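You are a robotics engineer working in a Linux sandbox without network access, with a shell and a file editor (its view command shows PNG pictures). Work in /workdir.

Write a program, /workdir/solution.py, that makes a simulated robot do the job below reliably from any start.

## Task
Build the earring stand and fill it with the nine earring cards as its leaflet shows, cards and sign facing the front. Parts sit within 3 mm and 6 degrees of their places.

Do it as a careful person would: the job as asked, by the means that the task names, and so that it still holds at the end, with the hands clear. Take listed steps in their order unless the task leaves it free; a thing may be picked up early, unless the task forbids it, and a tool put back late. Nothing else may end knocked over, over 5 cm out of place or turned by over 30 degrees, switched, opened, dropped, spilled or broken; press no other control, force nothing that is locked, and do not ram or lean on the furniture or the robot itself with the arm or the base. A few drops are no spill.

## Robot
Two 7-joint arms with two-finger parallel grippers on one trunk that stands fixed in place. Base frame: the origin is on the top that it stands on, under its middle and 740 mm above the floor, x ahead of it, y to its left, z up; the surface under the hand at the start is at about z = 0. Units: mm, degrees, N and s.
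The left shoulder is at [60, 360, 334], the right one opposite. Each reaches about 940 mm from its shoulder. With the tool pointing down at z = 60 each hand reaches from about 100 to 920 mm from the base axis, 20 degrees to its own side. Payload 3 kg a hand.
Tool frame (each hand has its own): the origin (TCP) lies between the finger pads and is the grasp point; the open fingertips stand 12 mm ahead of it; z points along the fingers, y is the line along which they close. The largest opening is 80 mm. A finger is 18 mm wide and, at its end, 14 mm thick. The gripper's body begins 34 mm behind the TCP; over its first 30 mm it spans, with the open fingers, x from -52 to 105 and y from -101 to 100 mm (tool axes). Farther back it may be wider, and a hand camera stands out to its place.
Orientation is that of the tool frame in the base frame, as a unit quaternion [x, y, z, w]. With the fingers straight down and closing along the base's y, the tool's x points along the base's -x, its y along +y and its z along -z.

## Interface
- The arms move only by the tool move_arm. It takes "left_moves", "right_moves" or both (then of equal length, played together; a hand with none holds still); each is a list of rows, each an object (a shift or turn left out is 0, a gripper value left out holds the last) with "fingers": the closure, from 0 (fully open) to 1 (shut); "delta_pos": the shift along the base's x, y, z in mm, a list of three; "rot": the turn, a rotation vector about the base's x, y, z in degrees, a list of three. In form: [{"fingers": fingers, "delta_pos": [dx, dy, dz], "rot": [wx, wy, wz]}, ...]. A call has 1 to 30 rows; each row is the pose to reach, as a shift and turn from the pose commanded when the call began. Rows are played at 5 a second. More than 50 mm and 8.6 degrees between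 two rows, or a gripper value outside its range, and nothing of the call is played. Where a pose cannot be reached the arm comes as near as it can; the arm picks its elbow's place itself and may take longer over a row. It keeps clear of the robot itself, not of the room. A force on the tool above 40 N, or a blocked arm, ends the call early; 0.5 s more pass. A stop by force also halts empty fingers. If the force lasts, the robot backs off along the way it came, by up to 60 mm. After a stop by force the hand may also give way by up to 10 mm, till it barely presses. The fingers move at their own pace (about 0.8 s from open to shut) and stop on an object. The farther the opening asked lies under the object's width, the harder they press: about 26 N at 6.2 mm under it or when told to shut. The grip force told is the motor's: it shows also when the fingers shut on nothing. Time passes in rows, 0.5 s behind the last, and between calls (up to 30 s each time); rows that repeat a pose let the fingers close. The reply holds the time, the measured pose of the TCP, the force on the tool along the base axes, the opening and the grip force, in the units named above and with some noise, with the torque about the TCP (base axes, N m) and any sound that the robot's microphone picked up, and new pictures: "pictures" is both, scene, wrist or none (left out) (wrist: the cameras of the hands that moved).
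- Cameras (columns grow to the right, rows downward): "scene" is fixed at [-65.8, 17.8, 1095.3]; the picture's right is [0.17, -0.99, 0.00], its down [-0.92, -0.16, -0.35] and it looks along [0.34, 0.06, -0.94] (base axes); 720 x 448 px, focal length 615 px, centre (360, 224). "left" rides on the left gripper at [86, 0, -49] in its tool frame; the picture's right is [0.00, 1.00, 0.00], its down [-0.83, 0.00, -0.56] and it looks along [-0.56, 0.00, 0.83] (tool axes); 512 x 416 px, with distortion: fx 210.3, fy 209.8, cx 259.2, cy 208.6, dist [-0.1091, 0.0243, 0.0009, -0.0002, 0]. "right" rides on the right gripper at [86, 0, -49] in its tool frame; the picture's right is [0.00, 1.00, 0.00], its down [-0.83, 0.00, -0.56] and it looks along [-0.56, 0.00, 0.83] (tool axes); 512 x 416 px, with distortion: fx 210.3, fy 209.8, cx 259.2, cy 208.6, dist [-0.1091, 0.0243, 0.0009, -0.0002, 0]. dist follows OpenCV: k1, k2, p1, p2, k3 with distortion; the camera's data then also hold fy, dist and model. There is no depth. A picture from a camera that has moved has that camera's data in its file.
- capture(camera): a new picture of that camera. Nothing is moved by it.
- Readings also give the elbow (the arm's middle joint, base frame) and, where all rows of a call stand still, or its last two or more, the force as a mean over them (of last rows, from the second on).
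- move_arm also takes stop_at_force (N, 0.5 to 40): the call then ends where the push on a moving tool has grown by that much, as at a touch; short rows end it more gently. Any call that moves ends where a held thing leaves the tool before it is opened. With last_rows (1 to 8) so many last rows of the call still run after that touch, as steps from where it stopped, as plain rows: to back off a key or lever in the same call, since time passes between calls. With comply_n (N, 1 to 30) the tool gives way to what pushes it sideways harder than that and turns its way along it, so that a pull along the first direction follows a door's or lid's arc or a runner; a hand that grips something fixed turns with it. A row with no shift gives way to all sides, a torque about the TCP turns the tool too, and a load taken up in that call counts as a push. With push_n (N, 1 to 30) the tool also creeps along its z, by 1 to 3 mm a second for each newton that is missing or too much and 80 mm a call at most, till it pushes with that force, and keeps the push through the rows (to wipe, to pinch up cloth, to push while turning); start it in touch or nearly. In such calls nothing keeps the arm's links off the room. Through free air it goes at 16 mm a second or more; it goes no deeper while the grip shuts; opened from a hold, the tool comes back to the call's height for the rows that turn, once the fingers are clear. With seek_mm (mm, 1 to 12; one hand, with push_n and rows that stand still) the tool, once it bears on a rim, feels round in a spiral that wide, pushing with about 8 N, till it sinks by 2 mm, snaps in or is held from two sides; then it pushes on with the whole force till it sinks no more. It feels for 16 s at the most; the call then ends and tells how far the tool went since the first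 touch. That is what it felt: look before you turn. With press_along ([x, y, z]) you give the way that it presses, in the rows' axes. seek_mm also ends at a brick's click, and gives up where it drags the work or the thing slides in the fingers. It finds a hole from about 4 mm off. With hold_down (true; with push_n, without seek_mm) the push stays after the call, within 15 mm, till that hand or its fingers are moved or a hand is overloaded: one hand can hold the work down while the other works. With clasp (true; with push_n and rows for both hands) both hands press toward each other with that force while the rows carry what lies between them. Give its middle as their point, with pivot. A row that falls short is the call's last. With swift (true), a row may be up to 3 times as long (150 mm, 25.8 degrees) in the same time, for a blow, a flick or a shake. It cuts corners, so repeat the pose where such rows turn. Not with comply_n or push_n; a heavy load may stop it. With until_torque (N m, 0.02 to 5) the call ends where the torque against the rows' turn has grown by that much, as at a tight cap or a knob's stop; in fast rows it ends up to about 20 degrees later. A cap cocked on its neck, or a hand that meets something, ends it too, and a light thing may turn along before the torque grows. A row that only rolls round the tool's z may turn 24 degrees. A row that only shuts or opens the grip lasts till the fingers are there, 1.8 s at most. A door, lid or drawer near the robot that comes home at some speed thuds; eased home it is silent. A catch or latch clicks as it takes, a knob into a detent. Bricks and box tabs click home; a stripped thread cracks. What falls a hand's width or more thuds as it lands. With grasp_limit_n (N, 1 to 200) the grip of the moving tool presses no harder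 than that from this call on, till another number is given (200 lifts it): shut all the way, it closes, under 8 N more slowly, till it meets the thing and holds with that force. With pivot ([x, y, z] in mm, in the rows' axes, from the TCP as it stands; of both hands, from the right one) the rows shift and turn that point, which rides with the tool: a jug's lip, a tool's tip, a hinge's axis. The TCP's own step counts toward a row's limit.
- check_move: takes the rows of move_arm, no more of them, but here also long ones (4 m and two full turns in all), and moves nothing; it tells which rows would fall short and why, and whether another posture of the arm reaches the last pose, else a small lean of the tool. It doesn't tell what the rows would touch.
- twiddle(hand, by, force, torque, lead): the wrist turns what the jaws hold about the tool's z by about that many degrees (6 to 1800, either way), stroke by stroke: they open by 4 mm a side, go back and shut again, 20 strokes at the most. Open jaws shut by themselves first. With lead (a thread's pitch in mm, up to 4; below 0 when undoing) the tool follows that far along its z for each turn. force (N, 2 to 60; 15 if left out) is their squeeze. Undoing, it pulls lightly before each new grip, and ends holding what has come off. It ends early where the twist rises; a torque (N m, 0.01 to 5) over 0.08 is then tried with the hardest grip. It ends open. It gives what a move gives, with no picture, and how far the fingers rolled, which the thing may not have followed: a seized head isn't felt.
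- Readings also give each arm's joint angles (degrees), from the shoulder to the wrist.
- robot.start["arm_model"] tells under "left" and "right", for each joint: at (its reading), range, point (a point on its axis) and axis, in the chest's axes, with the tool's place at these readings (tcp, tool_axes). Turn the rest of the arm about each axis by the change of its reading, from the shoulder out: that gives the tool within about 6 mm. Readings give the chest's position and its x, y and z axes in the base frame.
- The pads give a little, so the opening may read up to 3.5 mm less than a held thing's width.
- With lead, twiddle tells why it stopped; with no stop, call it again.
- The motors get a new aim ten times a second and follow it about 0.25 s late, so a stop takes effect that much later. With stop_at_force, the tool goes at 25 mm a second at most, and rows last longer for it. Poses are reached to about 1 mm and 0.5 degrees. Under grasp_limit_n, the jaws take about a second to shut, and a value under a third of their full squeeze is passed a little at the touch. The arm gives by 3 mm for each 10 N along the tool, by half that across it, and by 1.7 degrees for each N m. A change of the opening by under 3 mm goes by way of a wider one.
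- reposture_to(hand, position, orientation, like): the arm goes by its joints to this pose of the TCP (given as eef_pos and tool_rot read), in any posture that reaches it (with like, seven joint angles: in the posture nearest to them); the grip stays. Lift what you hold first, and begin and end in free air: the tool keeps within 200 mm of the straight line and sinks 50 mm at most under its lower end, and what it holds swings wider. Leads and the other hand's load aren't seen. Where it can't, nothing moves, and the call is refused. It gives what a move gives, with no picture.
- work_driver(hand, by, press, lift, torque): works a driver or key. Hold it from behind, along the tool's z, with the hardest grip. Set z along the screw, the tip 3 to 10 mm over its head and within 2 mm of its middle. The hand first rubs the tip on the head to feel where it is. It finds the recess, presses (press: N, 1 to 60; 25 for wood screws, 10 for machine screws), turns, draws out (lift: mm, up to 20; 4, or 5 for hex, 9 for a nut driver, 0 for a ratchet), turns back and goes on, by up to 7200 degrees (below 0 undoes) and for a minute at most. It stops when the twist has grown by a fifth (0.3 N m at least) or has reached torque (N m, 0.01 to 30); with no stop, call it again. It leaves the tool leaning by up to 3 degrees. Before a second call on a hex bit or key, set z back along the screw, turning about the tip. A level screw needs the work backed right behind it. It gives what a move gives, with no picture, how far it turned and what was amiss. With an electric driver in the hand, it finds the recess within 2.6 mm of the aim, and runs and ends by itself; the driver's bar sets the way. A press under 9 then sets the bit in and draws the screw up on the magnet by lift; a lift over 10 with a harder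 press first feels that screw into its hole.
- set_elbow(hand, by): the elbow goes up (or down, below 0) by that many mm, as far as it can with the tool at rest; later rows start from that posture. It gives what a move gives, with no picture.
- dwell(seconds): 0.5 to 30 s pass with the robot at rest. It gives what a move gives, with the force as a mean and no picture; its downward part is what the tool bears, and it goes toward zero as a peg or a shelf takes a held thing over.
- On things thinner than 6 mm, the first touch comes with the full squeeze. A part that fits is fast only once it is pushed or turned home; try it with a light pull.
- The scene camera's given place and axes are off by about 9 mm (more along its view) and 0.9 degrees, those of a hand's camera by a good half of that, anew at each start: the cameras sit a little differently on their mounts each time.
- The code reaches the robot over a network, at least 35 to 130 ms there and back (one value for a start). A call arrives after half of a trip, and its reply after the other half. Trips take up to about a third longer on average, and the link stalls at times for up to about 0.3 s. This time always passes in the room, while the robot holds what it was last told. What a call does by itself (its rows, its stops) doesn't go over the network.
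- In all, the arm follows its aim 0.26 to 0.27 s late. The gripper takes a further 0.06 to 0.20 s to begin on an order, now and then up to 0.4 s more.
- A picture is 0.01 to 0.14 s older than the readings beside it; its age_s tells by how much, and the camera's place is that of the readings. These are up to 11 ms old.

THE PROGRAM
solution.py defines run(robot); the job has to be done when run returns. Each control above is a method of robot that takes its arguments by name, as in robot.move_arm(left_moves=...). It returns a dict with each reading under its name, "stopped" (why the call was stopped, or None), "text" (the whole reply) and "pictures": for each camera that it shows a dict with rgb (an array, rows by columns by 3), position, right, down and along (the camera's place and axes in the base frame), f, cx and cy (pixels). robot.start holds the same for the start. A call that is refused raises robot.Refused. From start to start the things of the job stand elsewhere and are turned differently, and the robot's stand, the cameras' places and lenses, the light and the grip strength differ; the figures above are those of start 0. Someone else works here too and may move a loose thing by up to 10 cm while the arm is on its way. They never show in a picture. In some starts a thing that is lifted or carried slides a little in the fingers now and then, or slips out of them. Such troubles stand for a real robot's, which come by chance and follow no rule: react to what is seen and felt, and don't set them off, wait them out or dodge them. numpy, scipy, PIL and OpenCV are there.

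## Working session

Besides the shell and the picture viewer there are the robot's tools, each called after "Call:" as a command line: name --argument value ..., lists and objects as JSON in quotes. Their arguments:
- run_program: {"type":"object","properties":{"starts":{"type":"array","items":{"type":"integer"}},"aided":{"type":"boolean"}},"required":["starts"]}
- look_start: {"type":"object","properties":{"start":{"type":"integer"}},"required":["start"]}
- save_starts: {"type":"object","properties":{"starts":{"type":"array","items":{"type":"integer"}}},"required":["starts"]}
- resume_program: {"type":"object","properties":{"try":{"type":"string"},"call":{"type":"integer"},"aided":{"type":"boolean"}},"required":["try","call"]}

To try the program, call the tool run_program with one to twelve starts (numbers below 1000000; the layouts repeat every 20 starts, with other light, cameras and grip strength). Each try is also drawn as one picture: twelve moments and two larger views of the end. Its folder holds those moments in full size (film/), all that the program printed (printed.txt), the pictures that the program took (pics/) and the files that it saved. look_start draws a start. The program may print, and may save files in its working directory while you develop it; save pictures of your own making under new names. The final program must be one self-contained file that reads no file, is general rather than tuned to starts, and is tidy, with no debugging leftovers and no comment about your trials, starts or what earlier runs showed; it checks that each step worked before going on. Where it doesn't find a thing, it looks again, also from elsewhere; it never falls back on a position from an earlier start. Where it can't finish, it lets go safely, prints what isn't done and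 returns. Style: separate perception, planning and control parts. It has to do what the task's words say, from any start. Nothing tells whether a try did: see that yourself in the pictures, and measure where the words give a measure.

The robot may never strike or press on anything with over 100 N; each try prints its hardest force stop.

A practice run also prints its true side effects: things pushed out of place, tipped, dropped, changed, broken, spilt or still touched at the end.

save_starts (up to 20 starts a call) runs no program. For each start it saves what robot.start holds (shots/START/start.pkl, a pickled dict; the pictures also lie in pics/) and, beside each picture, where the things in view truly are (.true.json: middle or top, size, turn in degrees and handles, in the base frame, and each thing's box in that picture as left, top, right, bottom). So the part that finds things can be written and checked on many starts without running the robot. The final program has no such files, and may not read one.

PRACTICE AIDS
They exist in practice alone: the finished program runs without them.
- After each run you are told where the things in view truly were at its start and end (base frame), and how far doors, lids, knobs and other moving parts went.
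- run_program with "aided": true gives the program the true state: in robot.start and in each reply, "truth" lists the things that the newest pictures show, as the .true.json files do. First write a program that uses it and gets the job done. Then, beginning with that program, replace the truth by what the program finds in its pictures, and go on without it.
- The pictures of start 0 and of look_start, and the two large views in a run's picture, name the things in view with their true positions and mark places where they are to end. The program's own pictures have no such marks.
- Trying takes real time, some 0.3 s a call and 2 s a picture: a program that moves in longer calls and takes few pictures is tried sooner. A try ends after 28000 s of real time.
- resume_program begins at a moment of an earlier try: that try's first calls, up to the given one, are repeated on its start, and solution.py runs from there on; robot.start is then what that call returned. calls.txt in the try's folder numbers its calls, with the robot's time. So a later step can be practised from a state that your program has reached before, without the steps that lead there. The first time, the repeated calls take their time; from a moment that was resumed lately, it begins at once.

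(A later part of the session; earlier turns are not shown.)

```bash
cd /workdir; wc -l dev/src/*.py dev/x_*.py; cat dev/x_job.py; cat dev/build.sh
```

```text
   190 dev/src/00_geometry.py
   180 dev/src/10_shapes.py
    94 dev/src/20_views.py
   224 dev/src/21_fit.py
   250 dev/src/22_find.py
   164 dev/src/30_kinematics.py
   201 dev/src/31_routes.py
   131 dev/src/32_grasps.py
    95 dev/src/33_places.py
   289 dev/src/34_transfers.py
   201 dev/src/40_control.py
   162 dev/src/50_survey.py
   298 dev/src/51_build.py
    63 dev/x_debug.py
    22 dev/x_drop.py
    12 dev/x_go.py
    48 dev/x_job.py
     7 dev/x_one.py
    35 dev/x_probe.py
    16 dev/x_res.py
     8 dev/x_survey.py
    22 dev/x_tmp.py
  2712 total
def _pre(owner,name,show):
    f=getattr(owner,name)
    def g(*a,**k):
        show(*a,**k)
        try: return f(*a,**k)
        except Trouble as e:
            if not hasattr(e,'told'): e.told=1; P('TROUBLE in',name,e,'snap',snap('trouble'))
            raise
    setattr(owner,name,g)
def _g(g): return 'grasp %s %s w%g r%g'%(g.pose[:3,3],g.pose[:3,2],g.width,g.rock)
def _at(s): return 'call %d t %.0f snap %s'%(s.driver.robot.n,s.driver.robot.t,snap('at'))
_pre(Builder,'fill',lambda s,p:p.part or (DBG.update(place=p.name,builder=s),P('==',p.name,_at(s))))
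_pre(Builder,'advance',lambda *a:0)
_pre(Builder,'inspect',lambda s:P('== inspect',_at(s)))
_pre(Builder,'fetch',lambda s,t,a,g,r:P(' FETCH',t.name,t.pose[:3,3],a.hand,_g(g),'cost %.1f'%r.cost,r.postures[1].round(),_at(s)))
_pre(Builder,'hand_over',lambda s,a,g,gi,ta:P(' HANDOVER from',a.hand,_g(g),'at',gi.tools[1][:3,3],'cost %.1f %.1f'%(gi.cost,ta.cost),_at(s)))
_pre(Builder,'deliver',lambda s,a,p,r:P(' DELIVER',a.hand,len(r.tools),'cost %.1f'%r.cost,r.postures[1].round(),_at(s)))
_pre(Builder,'set_down',lambda s,a:P('NOTE set_down',a.hand,_at(s)))
_pre(Survey,'find_moved',lambda s,t:P('NOTE find_moved',t.name,t.middle,_at(s)))
_pre(Survey,'find_fallen',lambda s,t,*a:P('NOTE find_fallen',t.name,t.middle,_at(s)))
wrap(Survey,'find_fallen',lambda r,s,t,*a:P('NOTE found',t.name,t.middle.round(1),'x',t.pose[:3,0],'z',t.pose[:3,2],_at(s)))
wrap(Survey,'find_moved',lambda r,s,t,*a:P('NOTE found',t.name,t.middle.round(1),round(heading(t.pose))))
wrap(Builder,'lower',lambda r,s,a,p,o:P(' LOWER',r,'h %.1f'%(inverse(p.seat())@a.load.pose)[2,3]))
wrap(Place,'holds',lambda r,s,t:P(' holds' if r else 'NOTE not seated',six_of(inverse(s.seat())@t.pose@s.turn_of(t))))
_flip=settle_flip
def settle_flip(t,views,things):
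    b=t.pose; ev=np.array([marking_evidence(t,b@f,views,things) for f in (shift(),*t.shape.flips)]); r=_flip(t,views,things)
    if len(ev)>1: P('   flips' if b is t.pose else 'NOTE flipped',t.name,[v.index for v in views][-4:],ev,'open'*len(t.open_flips))
    return r
def _glide(r,s,arm,goal,pace=12,guard=None,**k):
    if guard: P('  glide',s.robot.n,arm.hand[0],'TOUCH' if r else '','togo',(goal-arm.tool)[:3,3],'off',(arm.tool-arm.aim)[:3,3],six_of(arm.tool@inverse(arm.aim))[3:],'F',s.robot.last[arm.hand+'_wrist_force'],'w',arm.opening)
wrap(Driver,'glide',_glide)
wrap(Driver,'grip',lambda r,s,arm,p,g:P('  grip',arm.opening,'F',s.robot.last[arm.hand+'_wrist_force'],s.robot.last[arm.hand+'_torque']))
wrap(Router,'route',lambda r,s: r is None and P('  NOROUTE',s.ends[0].round(),s.ends[1].round().tolist(),'snap',snap('noroute')))
wrap(Driver,'aim_camera',lambda r,s,arm,*a,**k: r or P('  NOVIEW',arm.hand,'snap',snap('noview')))
wrap(Driver,'feel_slope',lambda r,s,arm:P('  FEEL',r))
_pre(Builder,'examine',lambda s,a,p:np.any(p[:6]!=SHOWING[:6]) or P('NOTE examine',a.hand,_at(s)))
wrap(Driver,'rest',lambda r,s,*a:[P('  meanF',a.hand[0],a.force) for a in s.scene.arms.values() if length(a.force)>1.2])
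run=debugged(run)
def _true(r,s,t,*a):
    T=[x for x in (DBG['truth'][-1][1] if DBG['truth'] else []) if all(w in x['name'] for w in t.name.split())]
    if T: x=min(T,key=lambda x:length(t.middle-x['centre'])); P('NOTE truly',x['centre'],x['yaw'],x['tilt'],'off %.0f'%length(t.middle-x['centre']))
wrap(Survey,'find_fallen',_true)
wrap(Driver,'feel_seat',lambda r,s,arm:r or P('NOTE no seat felt',arm.force))
_pre(Survey,'look_over',lambda s,*a:P('NOTE look_over',_at(s)))
_pre(Builder,'straighten',lambda s,p,t,a,r:P('NOTE straighten',p.name,a.hand,'cost %.1f'%r.cost,_at(s)))
_pre(Builder,'drag',lambda s,t,a,r:P('NOTE drag',t.name,t.middle.round(),a.hand,r.tools[1][:3,2],'by',(r.tools[-2]-r.tools[1])[:2,3].round(),'cost %.1f'%r.cost,_at(s)))
wrap(Driver,'wipe',lambda r,s,arm,*a:P('  wiped to',arm.tool[:3,3],'F',arm.force))
#!/bin/bash
# build.sh            -> solution.py (final form) and dev/sol.py (importable copy)
# build.sh EXTRA.py.. -> the same with development extras appended to solution.py
cd /workdir
python3 - "$@" <<'PY'
import sys,glob
t="\n\n".join(open(f).read().rstrip("\n")+"\n" for f in sorted(glob.glob('dev/src/*.py')))
open('dev/sol.py','w').write(t)
if sys.argv[1:]!=['lib']:
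    open('solution.py','w').write(t+"".join("\n\n"+open(f).read() for f in sys.argv[1:]))
PY
```

```bash
cd /workdir; cat dev/src/51_build.py
```

```text
# The fingers keep a part flat between them, but it may slide and turn in that plane. By its edges it may twist too.
HELD = (0.7, 0.2, 0.7, 0.4, 0.5, 0.4), (1, 0, 1, 0, 1, 0)
HELD_EDGEWISE = (1.2, 0.2, 0.7, 0.6, 1.2, 0.6), (1, 0, 1, 0.7, 1, 0.7)
SHIFTS = ((0, 0), (0, 0), (1.5, 0), (-1.5, 0), (0, 2), (0, -2))
MOST_ACTIONS = 30


class Builder:
    """Fills the places of the stand in the leaflet's order. `touched` is the part that a hand was last at,
    until it has been seen at rest again."""

    def __init__(self, driver):
        self.driver, self.scene, self.survey = driver, driver.scene, Survey(driver)
        self.base, self.steps = None, leaflet_steps(None)
        self.touched = self.hold = self.examined = None
        self.failures, self.knocked = [], False

    def fetch(self, part, arm, grasp, reach):
        """Looks at the part from right above it and takes it up, unless it has been moved."""
        driver = self.driver
        driver.make_way_for(arm)
        driver.set_fingers(arm, min(arm.opening, grasp.opening))
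        driver.go(arm, reach.postures[0])
        if not self.survey.is_in_place(part, [driver.clear_look(arm)]):
            return
        self.touched, tool = part, gripping_pose(part, grasp)
        hover = reach.tools[0] @ inverse(reach.tools[1]) @ tool
        by_the_tips = carry(inverse(tool), part.corners)[:, 2].min() > 4
        driver.set_fingers(arm, grasp.opening)
        try:
            for pose, pace in ((raised(tool, 28), 5), (backed_off(tool, -4 * by_the_tips), 2.5)):
                if driver.glide(arm, pose, pace, guard=4) and (inverse(tool) @ arm.tool)[2, 3] < -2.5:
                    raise Knock(f"the fingers met something over the {part.name}")
            driver.grip(arm, part, grasp)
        finally:
            driver.glide(arm, hover)

    def measure_load(self, arm, views, anchors=()):
        """Finds how the part lies in the fingers. Returns how far it has slid or turned; infinity if it isn't made out."""
        part, thought = arm.load, arm.grip
        freedom = Freedom([part], arm.tool, *(HELD_EDGEWISE if arm.grasp.edgewise else HELD))
        if locate(freedom, views, self.scene.things, anchors, (0, 2, 6, 14, 14, 30)) < FOUND:
            return np.inf
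        settle_flip(part, views, self.scene.things)
        arm.grip = inverse(arm.tool) @ part.pose
        return max(apart(inverse(thought), inverse(arm.grip)))

    def examine(self, arm, posture):
        """Shows the load's broad side to the other camera and measures it. Returns how far it has slid, and the views."""
        driver, partner, part = self.driver, self.scene.partner(arm), arm.load
        driver.make_way_for(arm)
        driver.go(arm, posture)
        lookers = [arm] + [partner] * driver.aim_camera(partner, face_sights(part), [part])
        views = [driver.clear_look(looker) for looker in lookers]
        slid = self.measure_load(arm, views)
        if slid == np.inf:
            raise Trouble(f"the {part.name} can't be made out in the fingers")
        self.examined = self.hold
        return slid, views

    def hand_over(self, giver, grasp, give, take):
        driver, taker, part = self.driver, self.scene.partner(giver), giver.load
        slid, views = self.examine(giver, give.postures[1])
        if slid > 6:
            return
        driver.set_fingers(taker, grasp.opening)
        driver.go(taker, take.postures[0])
        if self.measure_load(giver, views[1:] + [driver.clear_look(looker) for looker in (taker, giver)]) > 6:
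            raise Trouble(f"the {part.name} has shifted in the fingers")
        tool = part.pose @ grasp.pose
        driver.set_fingers(taker, grasp.opening)
        try:
            if any(driver.glide(taker, backed_off(tool, distance), 3, guard=3) for distance in (35, 0)):
                raise Trouble(f"the {taker.hand} hand met something on its way to the {part.name}")
            driver.grip(taker, part, grasp)
            driver.release(giver, part, backed_off(giver.aim, BACK_OFF))
        finally:
            empty = taker if giver.load else giver
            driver.glide(empty, backed_off(empty.aim, BACK_OFF))

    def lower(self, arm, place, aside):
        """Lowers the part into its place, giving way to the chamfers that it meets. Tells whether it reaches its seat."""
        driver, push, part, tries = self.driver, HANDLING[place.shape].push, arm.load, 4
        first, *way = place.tools_in(arm)
        if driver.glide(arm, aside @ first, 4, push):
            return False
        for tool in way:
            while driver.glide(arm, aside @ tool, 1.5, push) and (arm.tool - tool)[2, 3] > 1.5 and not place.is_down(part):
                slope, tries = driver.feel_slope(arm), tries - 1
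                strayed = length((arm.tool - aside @ tool)[:2, 3]) > 4
                if strayed or not tries or slope is not None and not slope.any():
                    return False
                if slope is not None:
                    aside = shift(*0.7 * slope) @ aside
                    driver.glide(arm, shift(*0.7 * slope) @ arm.aim)
        return place.is_down(part) and driver.feel_seat(arm)

    def insert(self, arm, place, lookers):
        """Measures the part against the stand and sets it in, over and over until it sits; then lets go.
        Tells whether it got that far, which it doesn't if the stand or the part have shifted."""
        driver, part, hover, drift = self.driver, arm.load, arm.aim, np.zeros(2)
        for failed, aside in enumerate(SHIFTS):
            views = [driver.clear_look(looker) for looker in lookers]
            if not self.survey.is_in_place(self.base, views):
                return False
            for bearer in place.bearers:
                self.measure_seated(bearer.part, views, (0, 1))
            slid = self.measure_load(arm, views, self.scene.group(self.base))
            if 6 < slid < np.inf or (slid > 2.5 or failed > 1) and self.examined != self.hold:
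                self.examine(arm, showing(arm))
                return False
            try:
                if self.lower(arm, place, shift(*aside - drift)):
                    driver.release(arm, part, hover)
                    driver.glide(arm, between(arm.aim, hover, 0.25))
                    return True
                drift = 0.6 * ((arm.tool - arm.aim) @ arm.grip)[:2, 3]
            finally:
                driver.glide(arm, hover, 4)
        raise Trouble(f"the {place.name} does not go in")

    def measure_seated(self, part, views, widenings=WIDER):
        stand = [thing for thing in self.scene.group(self.base) if thing is not part]
        return locate(Freedom([part], part.pose, HANDLING[part.shape].play), views, self.scene.things, stand, widenings) > FOUND

    def accept(self, place):
        """Counts the place as filled if the part that was just seen at rest sits in it."""
        part, self.touched = self.touched, None
        if place.holds(part):
            place.part, part.carrier = part, self.base

    def check(self, place, views, widenings=WIDER):
        """Looks for the touched part in its place."""
        self.touched.pose = place.at_rest()
        if self.measure_seated(self.touched, views, widenings):
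            settle_flip(self.touched, views, self.scene.things)
            if place.has(self.touched):
                self.accept(place)

    def watch(self, arm, place, way):
        """Brings the other hand's camera beside the place, clear of this hand's way. Returns the arms that see it."""
        postures = [nearest_posture(arm.chain, tool, arm.joints) for tool in way]
        partner, wishes = self.scene.partner(arm), (place.sights(*wish) for wish in ((1, 20), (1.5, 35)))
        watched = any(self.driver.aim_camera(partner, sights, [self.touched], postures) for sights in wishes)
        return [arm] + [partner] * watched

    def deliver(self, arm, place, reach):
        driver = self.driver
        driver.make_way_for(arm)
        driver.go(arm, reach.postures[0])
        driver.glide(arm, reach.tools[-2], 5, HANDLING[place.shape].push)
        lookers = self.watch(arm, place, reach.tools + place.tools_in(arm))
        if self.insert(arm, place, lookers):
            self.check(place, [driver.clear_look(looker) for looker in lookers])

    def come_with_shut_fingers(self, part, arm, reach):
        self.touched, self.hold = part, (part, arm, None)
        self.failures.append(self.hold)
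        self.driver.make_way_for(arm)
        self.driver.set_fingers(arm, 0)
        self.driver.go(arm, reach.postures[0])

    def drag(self, part, arm, reach):
        """Sets the fingertips on a lying part and slides it along."""
        driver, (_, start, *_, end, _) = self.driver, reach.tools
        self.come_with_shut_fingers(part, arm, reach)
        try:
            if not driver.glide(arm, backed_off(start, -10), 2, guard=2) or apart(arm.tool, start)[0] > 10:
                raise Trouble(f"the fingers did not come down on the {part.name}")
            driver.wipe(arm, (end - start)[:3, 3], 3)
            part.pose = end @ inverse(start) @ laid_flat(part)
        finally:
            driver.glide(arm, backed_off(arm.aim, 40), 4)

    def straighten(self, place, part, arm, reach):
        """Nudges a part that leans the wrong way in its place."""
        driver = self.driver
        self.come_with_shut_fingers(part, arm, reach)
        lookers = self.watch(arm, place, reach.tools)
        if not self.survey.is_in_place(self.base, [driver.clear_look(looker) for looker in lookers]):
            return
        hover, beside, pushed = reach.tools
        driver.set_fingers(arm, 0)
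        try:
            if driver.glide(arm, beside, 2, guard=3):
                raise Trouble(f"the fingers met something beside the {part.name}")
            driver.glide(arm, pushed, 0.8, guard=3)
            driver.glide(arm, beside, 3)
        finally:
            driver.glide(arm, hover, 4)
        self.check(place, [driver.clear_look(looker) for looker in lookers])

    def leaning_in(self, place):
        return next(filter(place.has, self.scene.things), None)

    def set_down(self, arm):
        """Lowers the load onto a free stretch of the table and lets go of it."""
        driver, part = self.driver, arm.load
        driver.make_way_for(arm)
        for reach in itertools.islice(ways_down(self.scene, arm), 4):
            if driver.travel(arm, reach.postures[0]):
                driver.glide(arm, shift(z=-15) @ reach.tools[1], 3, guard=3)
                driver.release(arm, part, reach.tools[0])
                driver.glide(arm, reach.tools[0])
                return
        raise Trouble(f"there is nowhere to set the {part.name} down")

    def advance(self, place):
        """Takes the next action that brings a part nearer to the place. Tells whether there is one."""
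        if self.knocked:
            self.knocked = False
            self.survey.look_over(self.touched)
        elif arm := self.scene.loaded_arm():
            self.hold = arm.load, arm, arm.grasp
            relay = Relay(self.scene, arm.load, place, self.failures)
            hopeful = self.failures.count(self.hold) < 4
            if handover := hopeful and relay.handover(arm):
                self.hand_over(arm, *handover)
            elif hopeful and relay.failed and self.examined != self.hold:
                self.examine(arm, showing(arm))
            elif reach := hopeful and relay.delivery(arm):
                self.deliver(arm, place, reach)
            else:
                self.set_down(arm)
        elif self.touched:
            self.survey.find_fallen(self.touched, [place.at_rest()])
            self.accept(place)
        elif (part := self.leaning_in(place)) and (nudge := Relay(self.scene, part, place, self.failures).nudge()):
            self.straighten(place, part, *nudge)
        elif option := next(fetches_for(self.scene, place, self.failures), None):
            self.hold = option[1][:3]
            self.fetch(*option[1])
        elif drag := next(drags_for(self.scene, place, self.failures), None):
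            self.drag(*drag)
        else:
            return False
        return True

    def fill(self, place):
        """Works at the place until it is filled. A part that is in it and can't be made to lean otherwise is left so."""
        for _ in range(MOST_ACTIONS):
            try:
                if place.part or not self.advance(place):
                    break
            except Trouble as trouble:
                print(f"{place.name}: {trouble}")
                self.failures.append(self.hold)
                self.examined, self.knocked = None, isinstance(trouble, Knock)
        place.part = place.part or not self.touched and self.leaning_in(place)
        if not place.part:
            raise Trouble(f"the {place.name} could not be set in")
        place.part.carrier = self.base

    def inspect(self):
        """Looks over the cards and the sign, which rest on all else, and sets right what no longer sits well.
        Tells whether nothing had to be touched."""
        places = [place for place in itertools.chain(*self.steps) if place.part and place.shape not in (CHEEK, RAIL, POST)]
        if not places:
            return True
        views = list(self.survey.looks_at(self.base.middle + 100 * Z, 300, ((35, 35), (-35, 35)), self.scene.things))
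        self.survey.is_in_place(self.base, views)
        hold = self.hold
        for place in places:
            self.touched, place.part.carrier, place.part = place.part, None, None
            self.check(place, views, (0, 1, 3))
            self.fill(place)
        return self.hold is hold

    def run(self):
        self.base = self.survey.run()
        self.steps = leaflet_steps(self.base)
        for step in self.steps:
            for place in easiest_order(self.scene, step)[1]:
                self.fill(place)
            for _ in range(3):
                if self.inspect():
                    break

    def wind_up(self):
        """Sets down what is still held, takes the hands clear and tells what isn't done."""
        with contextlib.suppress(Trouble):
            if arm := self.scene.loaded_arm():
                self.set_down(arm)
        for arm in self.scene.arms.values():
            with contextlib.suppress(Trouble):
                self.driver.make_way_for(arm)
        missing = [place.name for place in itertools.chain(*self.steps) if not place.part]
        print("Not done: " + ", ".join(missing) if missing else "The stand is built and filled.")


def run(robot):
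    builder = Builder(Driver(robot))
    try:
        builder.run()
    except (Trouble, robot.Refused) as trouble:
        print(f"Stopping: {trouble}")
    finally:
        builder.wind_up()
```

```bash
cd /workdir; sed -i "s/if b is t.pose else/if np.allclose(b,t.pose) else/" dev/x_job.py; cat dev/src/34_transfers.py
```

```text
RELEASE = 12.0
BACK_OFF = 55.0
HANDOVER_COST = 7.0


def gripping_pose(part, grasp):
    """Where the tool has to be. A part that leans in a slot will be set upright by the fingers."""
    upright = shift(*part.pose[:3, 3]) @ turn(z=heading(part.pose))
    tool = (upright if part.carrier and not grasp.edgewise else part.pose) @ grasp.pose
    return tool @ turn_about((0, np.sign(grasp.rock) * grasp.width / 2, tool[2, 3]), x=grasp.rock)


def raised(tool, distance):
    """The tool moved as nearly upward as it can go with a part between its open fingers."""
    across = tool[:3, 1]
    return shift(*(distance * unit(Z - across * across[2] - 0.02 * tool[:3, 2]))) @ tool


@dataclass
class Reach:
    """A straight way for a hand, from a pose in free air to one at the work: the poses, postures and cost."""
    tools: list
    postures: list
    cost: float


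class Reacher:
    """Judges straight ways for one arm that handles a part. The other arm is parked, or in the given postures."""

    def __init__(self, scene, arm, part, partner_postures=None):
        cards = [thing for thing in scene.things if thing.shape in CARDS.values() and thing is not part]
        firm = scene.obstacles(arm, [part, *cards], partner_postures or [PARKED])
        self.arm, self.part, self.deliveries = arm, part, {}
        # A card in a slot rocks out of the way.
        self.obstacles = Solids.join([firm, solids_of(cards).grown(-3)])

    def reach(self, way, opening, tips=0.0):
        """The Reach along that way, or None. The fingers may meet something with their last `tips` mm."""
        hand = hand_solids(opening, FINGERTIP - tips)
        gaps = hand.at([*way, between(*way[-2:], 0.5)]).gaps(self.obstacles, 15).min(1).reshape(len(way) + 1, -1).min(0)
        body, fingers = gaps[:-6].min(), gaps[-6:].min()
        found = body > 2 and fingers > 1.5 and best_postures(self.arm, way, hand, self.obstacles)
        tightness = 3 * (1 - body / 15) ** 2 + 3 * max(1 - fingers / 5, 0) ** 2
        return Reach(way, found[1], tightness + found[0]) if found else None

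    def fetch(self, grasp):
        """The way to take the part with that grasp, or None. A part that lies flat is taken with the tips on the ground."""
        tool = gripping_pose(self.part, grasp)
        tips = 4.5 if abs(self.part.pose[2, 2]) < 0.5 else 0.0
        if tool[2, 2] > 0.1 or grasp.rock and self.part.corners[:, 2].min() > 3:
            return None
        reaches = [self.reach([raised(tool, lift), tool], grasp.opening, tips) for lift in (60, 36)]
        return min(filter(None, reaches), key=lambda reach: reach.cost + (reach is reaches[1]), default=None)

    def stroke(self, tool, slide=None):
        """The way to set the tips of the shut fingers down at that pose, slide them along and lift them; or None."""
        way = [tool] if slide is None else [shift(*share * slide) @ tool for share in np.linspace(0, 1, 7)]
        return self.reach([backed_off(way[0], 40), *way, backed_off(way[-1], 40)], 0, tips=6)

    def delivery(self, place, grasp):
        """The way to set the part in its place with that grasp, or None."""
        poses = [turn(z=yaw) @ grasp.pose for yaw in HANDLING[place.shape].yaws]
        key = place, min(tuple(pose.round(2).ravel()) for pose in poses)
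        if key not in self.deliveries:
            reaches = [self.reach([place.above(place.hover) @ pose, place.above(0) @ pose], grasp.width + RELEASE)
                       for pose in poses if abs(pose[2, 1]) < 0.1]
            self.deliveries[key] = min(filter(None, reaches), key=lambda reach: reach.cost, default=None)
        return self.deliveries[key]


def meeting_poses(giver, held, taken):
    """(Cost, pose) for the poses of a part between the arms at which each hand comes from its own side."""
    wrists = [carry(grasp.pose, -150 * Z) for grasp in (held, taken)]
    level = pose_of((0, 0, 0), Rotation.align_vectors([giver.side * Y], [wrists[0] - wrists[1]])[0].as_matrix())
    level = level @ shift(*-(held.pose + taken.pose)[:3, 3] / 2)
    poses = []
    for x, z, yaw, roll in itertools.product((330, 420, 510), (230, 310, 400), both_ways(0, 25), range(0, 360, 30)):
        pose = shift(x, 0, z) @ turn(z=yaw) @ turn(y=roll) @ level
        pointing = (pose @ (held.pose + taken.pose))[:3, 2] / 2
        poses.append((z / 150 + abs(yaw) / 50 - 2 * dot(pointing, unit(X - Z)), pose))
    return sorted(poses, key=cost_of)[:120]


def upper_face(part):
    """The normal, in the part's frame, of the face that looks most nearly upward."""
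    return max(np.r_[np.eye(3), -np.eye(3)], key=lambda normal: dot(part.pose[2, :3], normal))


def laid_flat(part):
    """The pose of the part once it has sunk flat onto the table."""
    levelling = Rotation.align_vectors([Z], [part.pose[:3, :3] @ upper_face(part)])[0].as_rotvec(degrees=True)
    level = turn_about(part.middle, *levelling) @ part.pose
    return shift(z=-carry(level, part.shape.corners)[:, 2].min()) @ level


def presses_on(part):
    """Yields (cost, tool pose) for the ways to set the shut fingers' tips on the part's upper face."""
    shape, normal = part.shape, upper_face(part)
    for shares in lattice(*([0.5 * side] if side else both_ways(0, 0.35 * (size > 40)) for side, size in zip(normal, shape.size))):
        point = shape.middle + shares * shape.size
        if shape.solids.distances([point]).min() < 0.1:
            for yaw, lean, tilt in itertools.product(range(0, 360, 30), both_ways(0, 15, 30, 45), both_ways(0, 15, 30)):
                attitude = turn(z=yaw) @ turn(y=180 + lean) @ turn(x=tilt)
                tip = -np.sign(attitude[2, :3].round(3)) * (FINGER_FLANK, FINGER_FLANK, FINGERTIP)
                yield (6 * length(shares - normal / 2) + abs(lean) / 20 + abs(tilt) / 10,
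                       shift(*carry(part.pose, point)) @ attitude @ shift(*-tip))


def slides_of(scene, part):
    """Yields the straight slides on which a lying part runs into nothing, the shortest first."""
    others = Solids.join([scene.fixtures, solids_of(thing for thing in scene.things if thing is not part)])
    body = part.shape.solids.at(shift(z=3) @ part.pose)
    least = np.minimum(body.gaps(others, 1).min(0), 0) - 6
    for distance, azimuth in itertools.product((40, 70, 110, 160), range(0, 360, 15)):
        way = [shift(*gone * radial(azimuth)) for gone in range(10, distance + 1, 10)]
        if np.all(body.at(way).gaps(others, 1) > least):
            yield distance * radial(azimuth)


class Relay:
    """Plans how a part gets to its place: in the hand that takes it up, or passed from hand to hand.
    A hold is an arm with a grasp; `failures` are the (part, arm, grasp) with which something has gone wrong."""

    def __init__(self, scene, part, place, failures=()):
        self.scene, self.part, self.place = scene, part, place
        self.failed = [hold for other, *hold in failures if other is part]
        self.reachers = {arm: Reacher(scene, arm, part) for arm in scene.arms.values()}

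    def penalty(self, arm, grasp):
        return sum(2 + 4 * (failed_grasp is grasp) for failed_arm, failed_grasp in self.failed if failed_arm is arm)

    def holds(self):
        """Yields (cost still to come, hold) for the holds from which the part can get to its place, the cheapest first."""
        queue, order, done = [], itertools.count(), set()

        def put(cost, stage, *hold):
            if hold not in done or stage == "passed on":
                heapq.heappush(queue, (cost, next(order), stage, hold))

        for arm, grasp in itertools.product(self.reachers, HANDLING[self.part.shape].grasps):
            put(grasp.cost + self.penalty(arm, grasp), "untried", arm, grasp)
        while queue:
            cost, _, stage, (arm, grasp) = heapq.heappop(queue)
            if stage == "untried":
                reach = self.reachers[arm].delivery(self.place, grasp)
                if reach:
                    put(cost + reach.cost, "good", arm, grasp)
            elif stage == "passed on":
                giver = self.scene.partner(arm)
                for other in sharing(self.part.shape, grasp):
                    put(cost + other.cost + self.penalty(giver, other), "good", giver, other)
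            elif (arm, grasp) not in done:
                done.add((arm, grasp))
                yield cost, (arm, grasp)
                put(cost + HANDOVER_COST, "passed on", arm, grasp)

    def fetches(self):
        """Yields (cost, (part, arm, grasp, reach)) for the ways to take the part up."""
        def work_out(hold):
            reach = self.reachers[hold[0]].fetch(hold[1])
            return reach and (reach.cost, (self.part, *hold, reach))

        return cheapest_first(self.holds(), work_out)

    def may_poke(self):
        """Whether it is still worth while to try shut fingers on the part."""
        return sum(grasp is None for _, grasp in self.failed) < 4

    def nudge(self):
        """(Arm, reach) for pushing the top of the part, which leans in its place, to where it belongs; or None.
        The shut fingers come down beside it and push with their flank."""
        shape, rest = self.part.shape, self.place.at_rest()
        off = carry(inverse(rest) @ self.part.pose, shape.high * Z)[0]
        side = np.sign(off)

        def work_out(option):
            arm, pushed = option
            beside = shift(*(off + 5 * side) * self.place.base.pose[:3, 0]) @ pushed
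            reach = self.reachers[arm].reach([backed_off(beside, 35), beside, pushed], 0)
            return reach and (reach.cost, (arm, reach))

        options = [(abs(y) / 15 + lean / 15 + abs(tilt) / 15 + self.penalty(arm, None),
                    (arm, rest @ shift(side * shape.high[0], y, shape.high[2]) @ turn(y=-lean)
                     @ shift(side * FINGER_FLANK, 0, FINGERTIP - 8) @ turn(x=tilt) @ turn(z=yaw) @ turn(y=180)))
                   for arm, y, lean, tilt, yaw in
                   itertools.product(self.reachers, both_ways(0, 24), (0, 15, 30), both_ways(0, 20, 40), (0, 180))]
        return next(cheapest_first(sorted(options * self.may_poke(), key=cost_of), work_out), (0, None))[1]

    def would_be_in_reach(self, pose):
        """Whether the part could be taken up if it lay there."""
        moved = replace(self.part, pose=pose)
        things = [moved if thing is self.part else thing for thing in self.scene.things]
        return not overlaps(moved, things) and any(Relay(replace(self.scene, things=things), moved, self.place).fetches())

    def drag(self):
        """(Arm, reach) for dragging the part, which lies where it can't be gripped, to where it can; or None.
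        The shut fingers press on it with their tips."""
        def work_out(option):
            reach = self.reachers[option[0]].stroke(option[1])
            return reach and (reach.cost, option)

        options = [(cost + self.penalty(arm, None), (arm, tool)) for cost, tool in presses_on(self.part) for arm in self.reachers]
        presses = list(itertools.islice(cheapest_first(sorted(options * self.may_poke(), key=cost_of), work_out), 25))
        flat = laid_flat(self.part)
        for slide in slides_of(self.scene, self.part) if presses else ():
            strokes = ((arm, self.reachers[arm].stroke(tool, slide)) for _, (arm, tool) in presses)
            ends = (shift(*share * slide) @ turn_about(self.part.middle, z=yaw) @ flat for share, yaw in ((0.9, -10), (1, 10)))
            if (found := next(filter(all, strokes), None)) and all(map(self.would_be_in_reach, ends)):
                return found
        return None

    def delivery(self, arm):
        """The way to set the load in its place, or None. If there is room, it begins so high up
        that even a load that has turned in the fingers is above the stand."""
        reacher = self.reachers[arm]
        reach = reacher.delivery(self.place, arm.held)
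        for lift in (15 + 0.65 * self.part.shape.size[2], 25) if reach else ():
            longer = reacher.reach([shift(z=lift) @ reach.tools[0], *reach.tools], arm.grasp.width + RELEASE)
            if longer and longer.cost < reach.cost + 1:
                return longer
        return reach

    def meeting(self, giver, grasp):
        """(Cost, (grasp, the giver's reach, the taker's reach)) for handing the part over to that grasp, or None."""
        def work_out(pose):
            given, taken = ([backed_off(pose @ g.pose, BACK_OFF), pose @ g.pose] for g in (giver.held, grasp))
            reacher = self.reachers[giver]
            give = (hand_room(giver.gripper(), given, reacher.obstacles).min() > 25
                    and reacher.reach(given, giver.grasp.opening))
            take = give and Reacher(self.scene, self.scene.partner(giver), self.part, give.postures[1:]).reach(taken, grasp.opening)
            return take and (give.cost + take.cost, (grasp, give, take))

        return next(cheapest_first(meeting_poses(giver, giver.held, grasp), work_out), None)

    def handover(self, giver):
        """(Grasp, the giver's reach, the taker's reach) for the best handover, or None if none is worth while."""
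        direct, free = self.delivery(giver), sharing(self.part.shape, giver.held)
        limit = direct.cost + self.penalty(giver, giver.grasp) - HANDOVER_COST if direct else np.inf
        holds = itertools.takewhile(lambda hold: cost_of(hold) < limit, self.holds() if limit > 0 else ())
        meetings = (self.meeting(giver, grasp) for _, (arm, grasp) in holds if arm is not giver and grasp in free)
        return next((meeting[1] for meeting in itertools.islice(meetings, 25) if meeting), None)


def ways_down(scene, arm):
    """Yields reaches that bring the load down to the table, the farthest from other things first."""
    reacher = Reacher(scene, arm, arm.load)
    height = max(carry(arm.grip, arm.load.shape.corners)[:, 2].max(), FINGERTIP)
    spots = lattice(range(260, 560, 50), arm.side * np.arange(-150, 500, 50), [0])
    room = solids_of(thing for thing in scene.things if thing is not arm.load).distances(spots).min(1)
    for spot, yaw in itertools.product(spots[np.argsort(-room)[:30]], range(0, 360, 90)):
        tool = shift(*spot) @ turn(z=yaw) @ turn(y=180)
        if reach := reacher.reach([backed_off(tool, height + 60), backed_off(tool, height + 5)], WIDEST):
            yield reach


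def spares_for(scene, place):
    return [thing for thing in scene.things if thing.shape is place.shape and thing.carrier is not place.base]


def fetches_for(scene, place, failures=()):
    """Like Relay.fetches, for any spare part that suits the place. Parts that stand close to an arm's column
    count as cheaper, since they block their neighbours and can't be set in with just any grasp.
    So does a loose part that has given trouble, since it may lie in the way."""
    def fetches(part):
        distance = min(length((part.middle - arm.chain.shoulder)[:2]) for arm in scene.arms.values())
        bonus = np.interp(distance, (100, 208, 235), (16, 12, 0))
        bonus += 25 * (not part.carrier and any(part in failure for failure in failures))
        return ((cost - bonus, fetch) for cost, fetch in Relay(scene, part, place, failures).fetches())

    return heapq.merge(*map(fetches, spares_for(scene, place)), key=cost_of)


def drags_for(scene, place, failures):
    """Yields (part, arm, reach) for the loose parts that suit the place and can be dragged into reach."""
    for part in spares_for(scene, place):
        if drag := not part.carrier and Relay(scene, part, place, failures).drag():
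            yield part, *drag


def easiest_order(scene, places):
    """The cost and the order in which the places are filled most easily, found by playing each order through."""
    orders = []
    for place in places:
        for cost, (part, *_) in itertools.islice(fetches_for(scene, place), 1):
            things = [replace(part, pose=place.at_rest(), carrier=place.base) if thing is part else thing
                      for thing in scene.things]
            further, order = easiest_order(replace(scene, things=things), [other for other in places if other is not place])
            orders.append((cost + further, [place] + order))
    return min(orders, key=cost_of, default=(100 * len(places), places))
```

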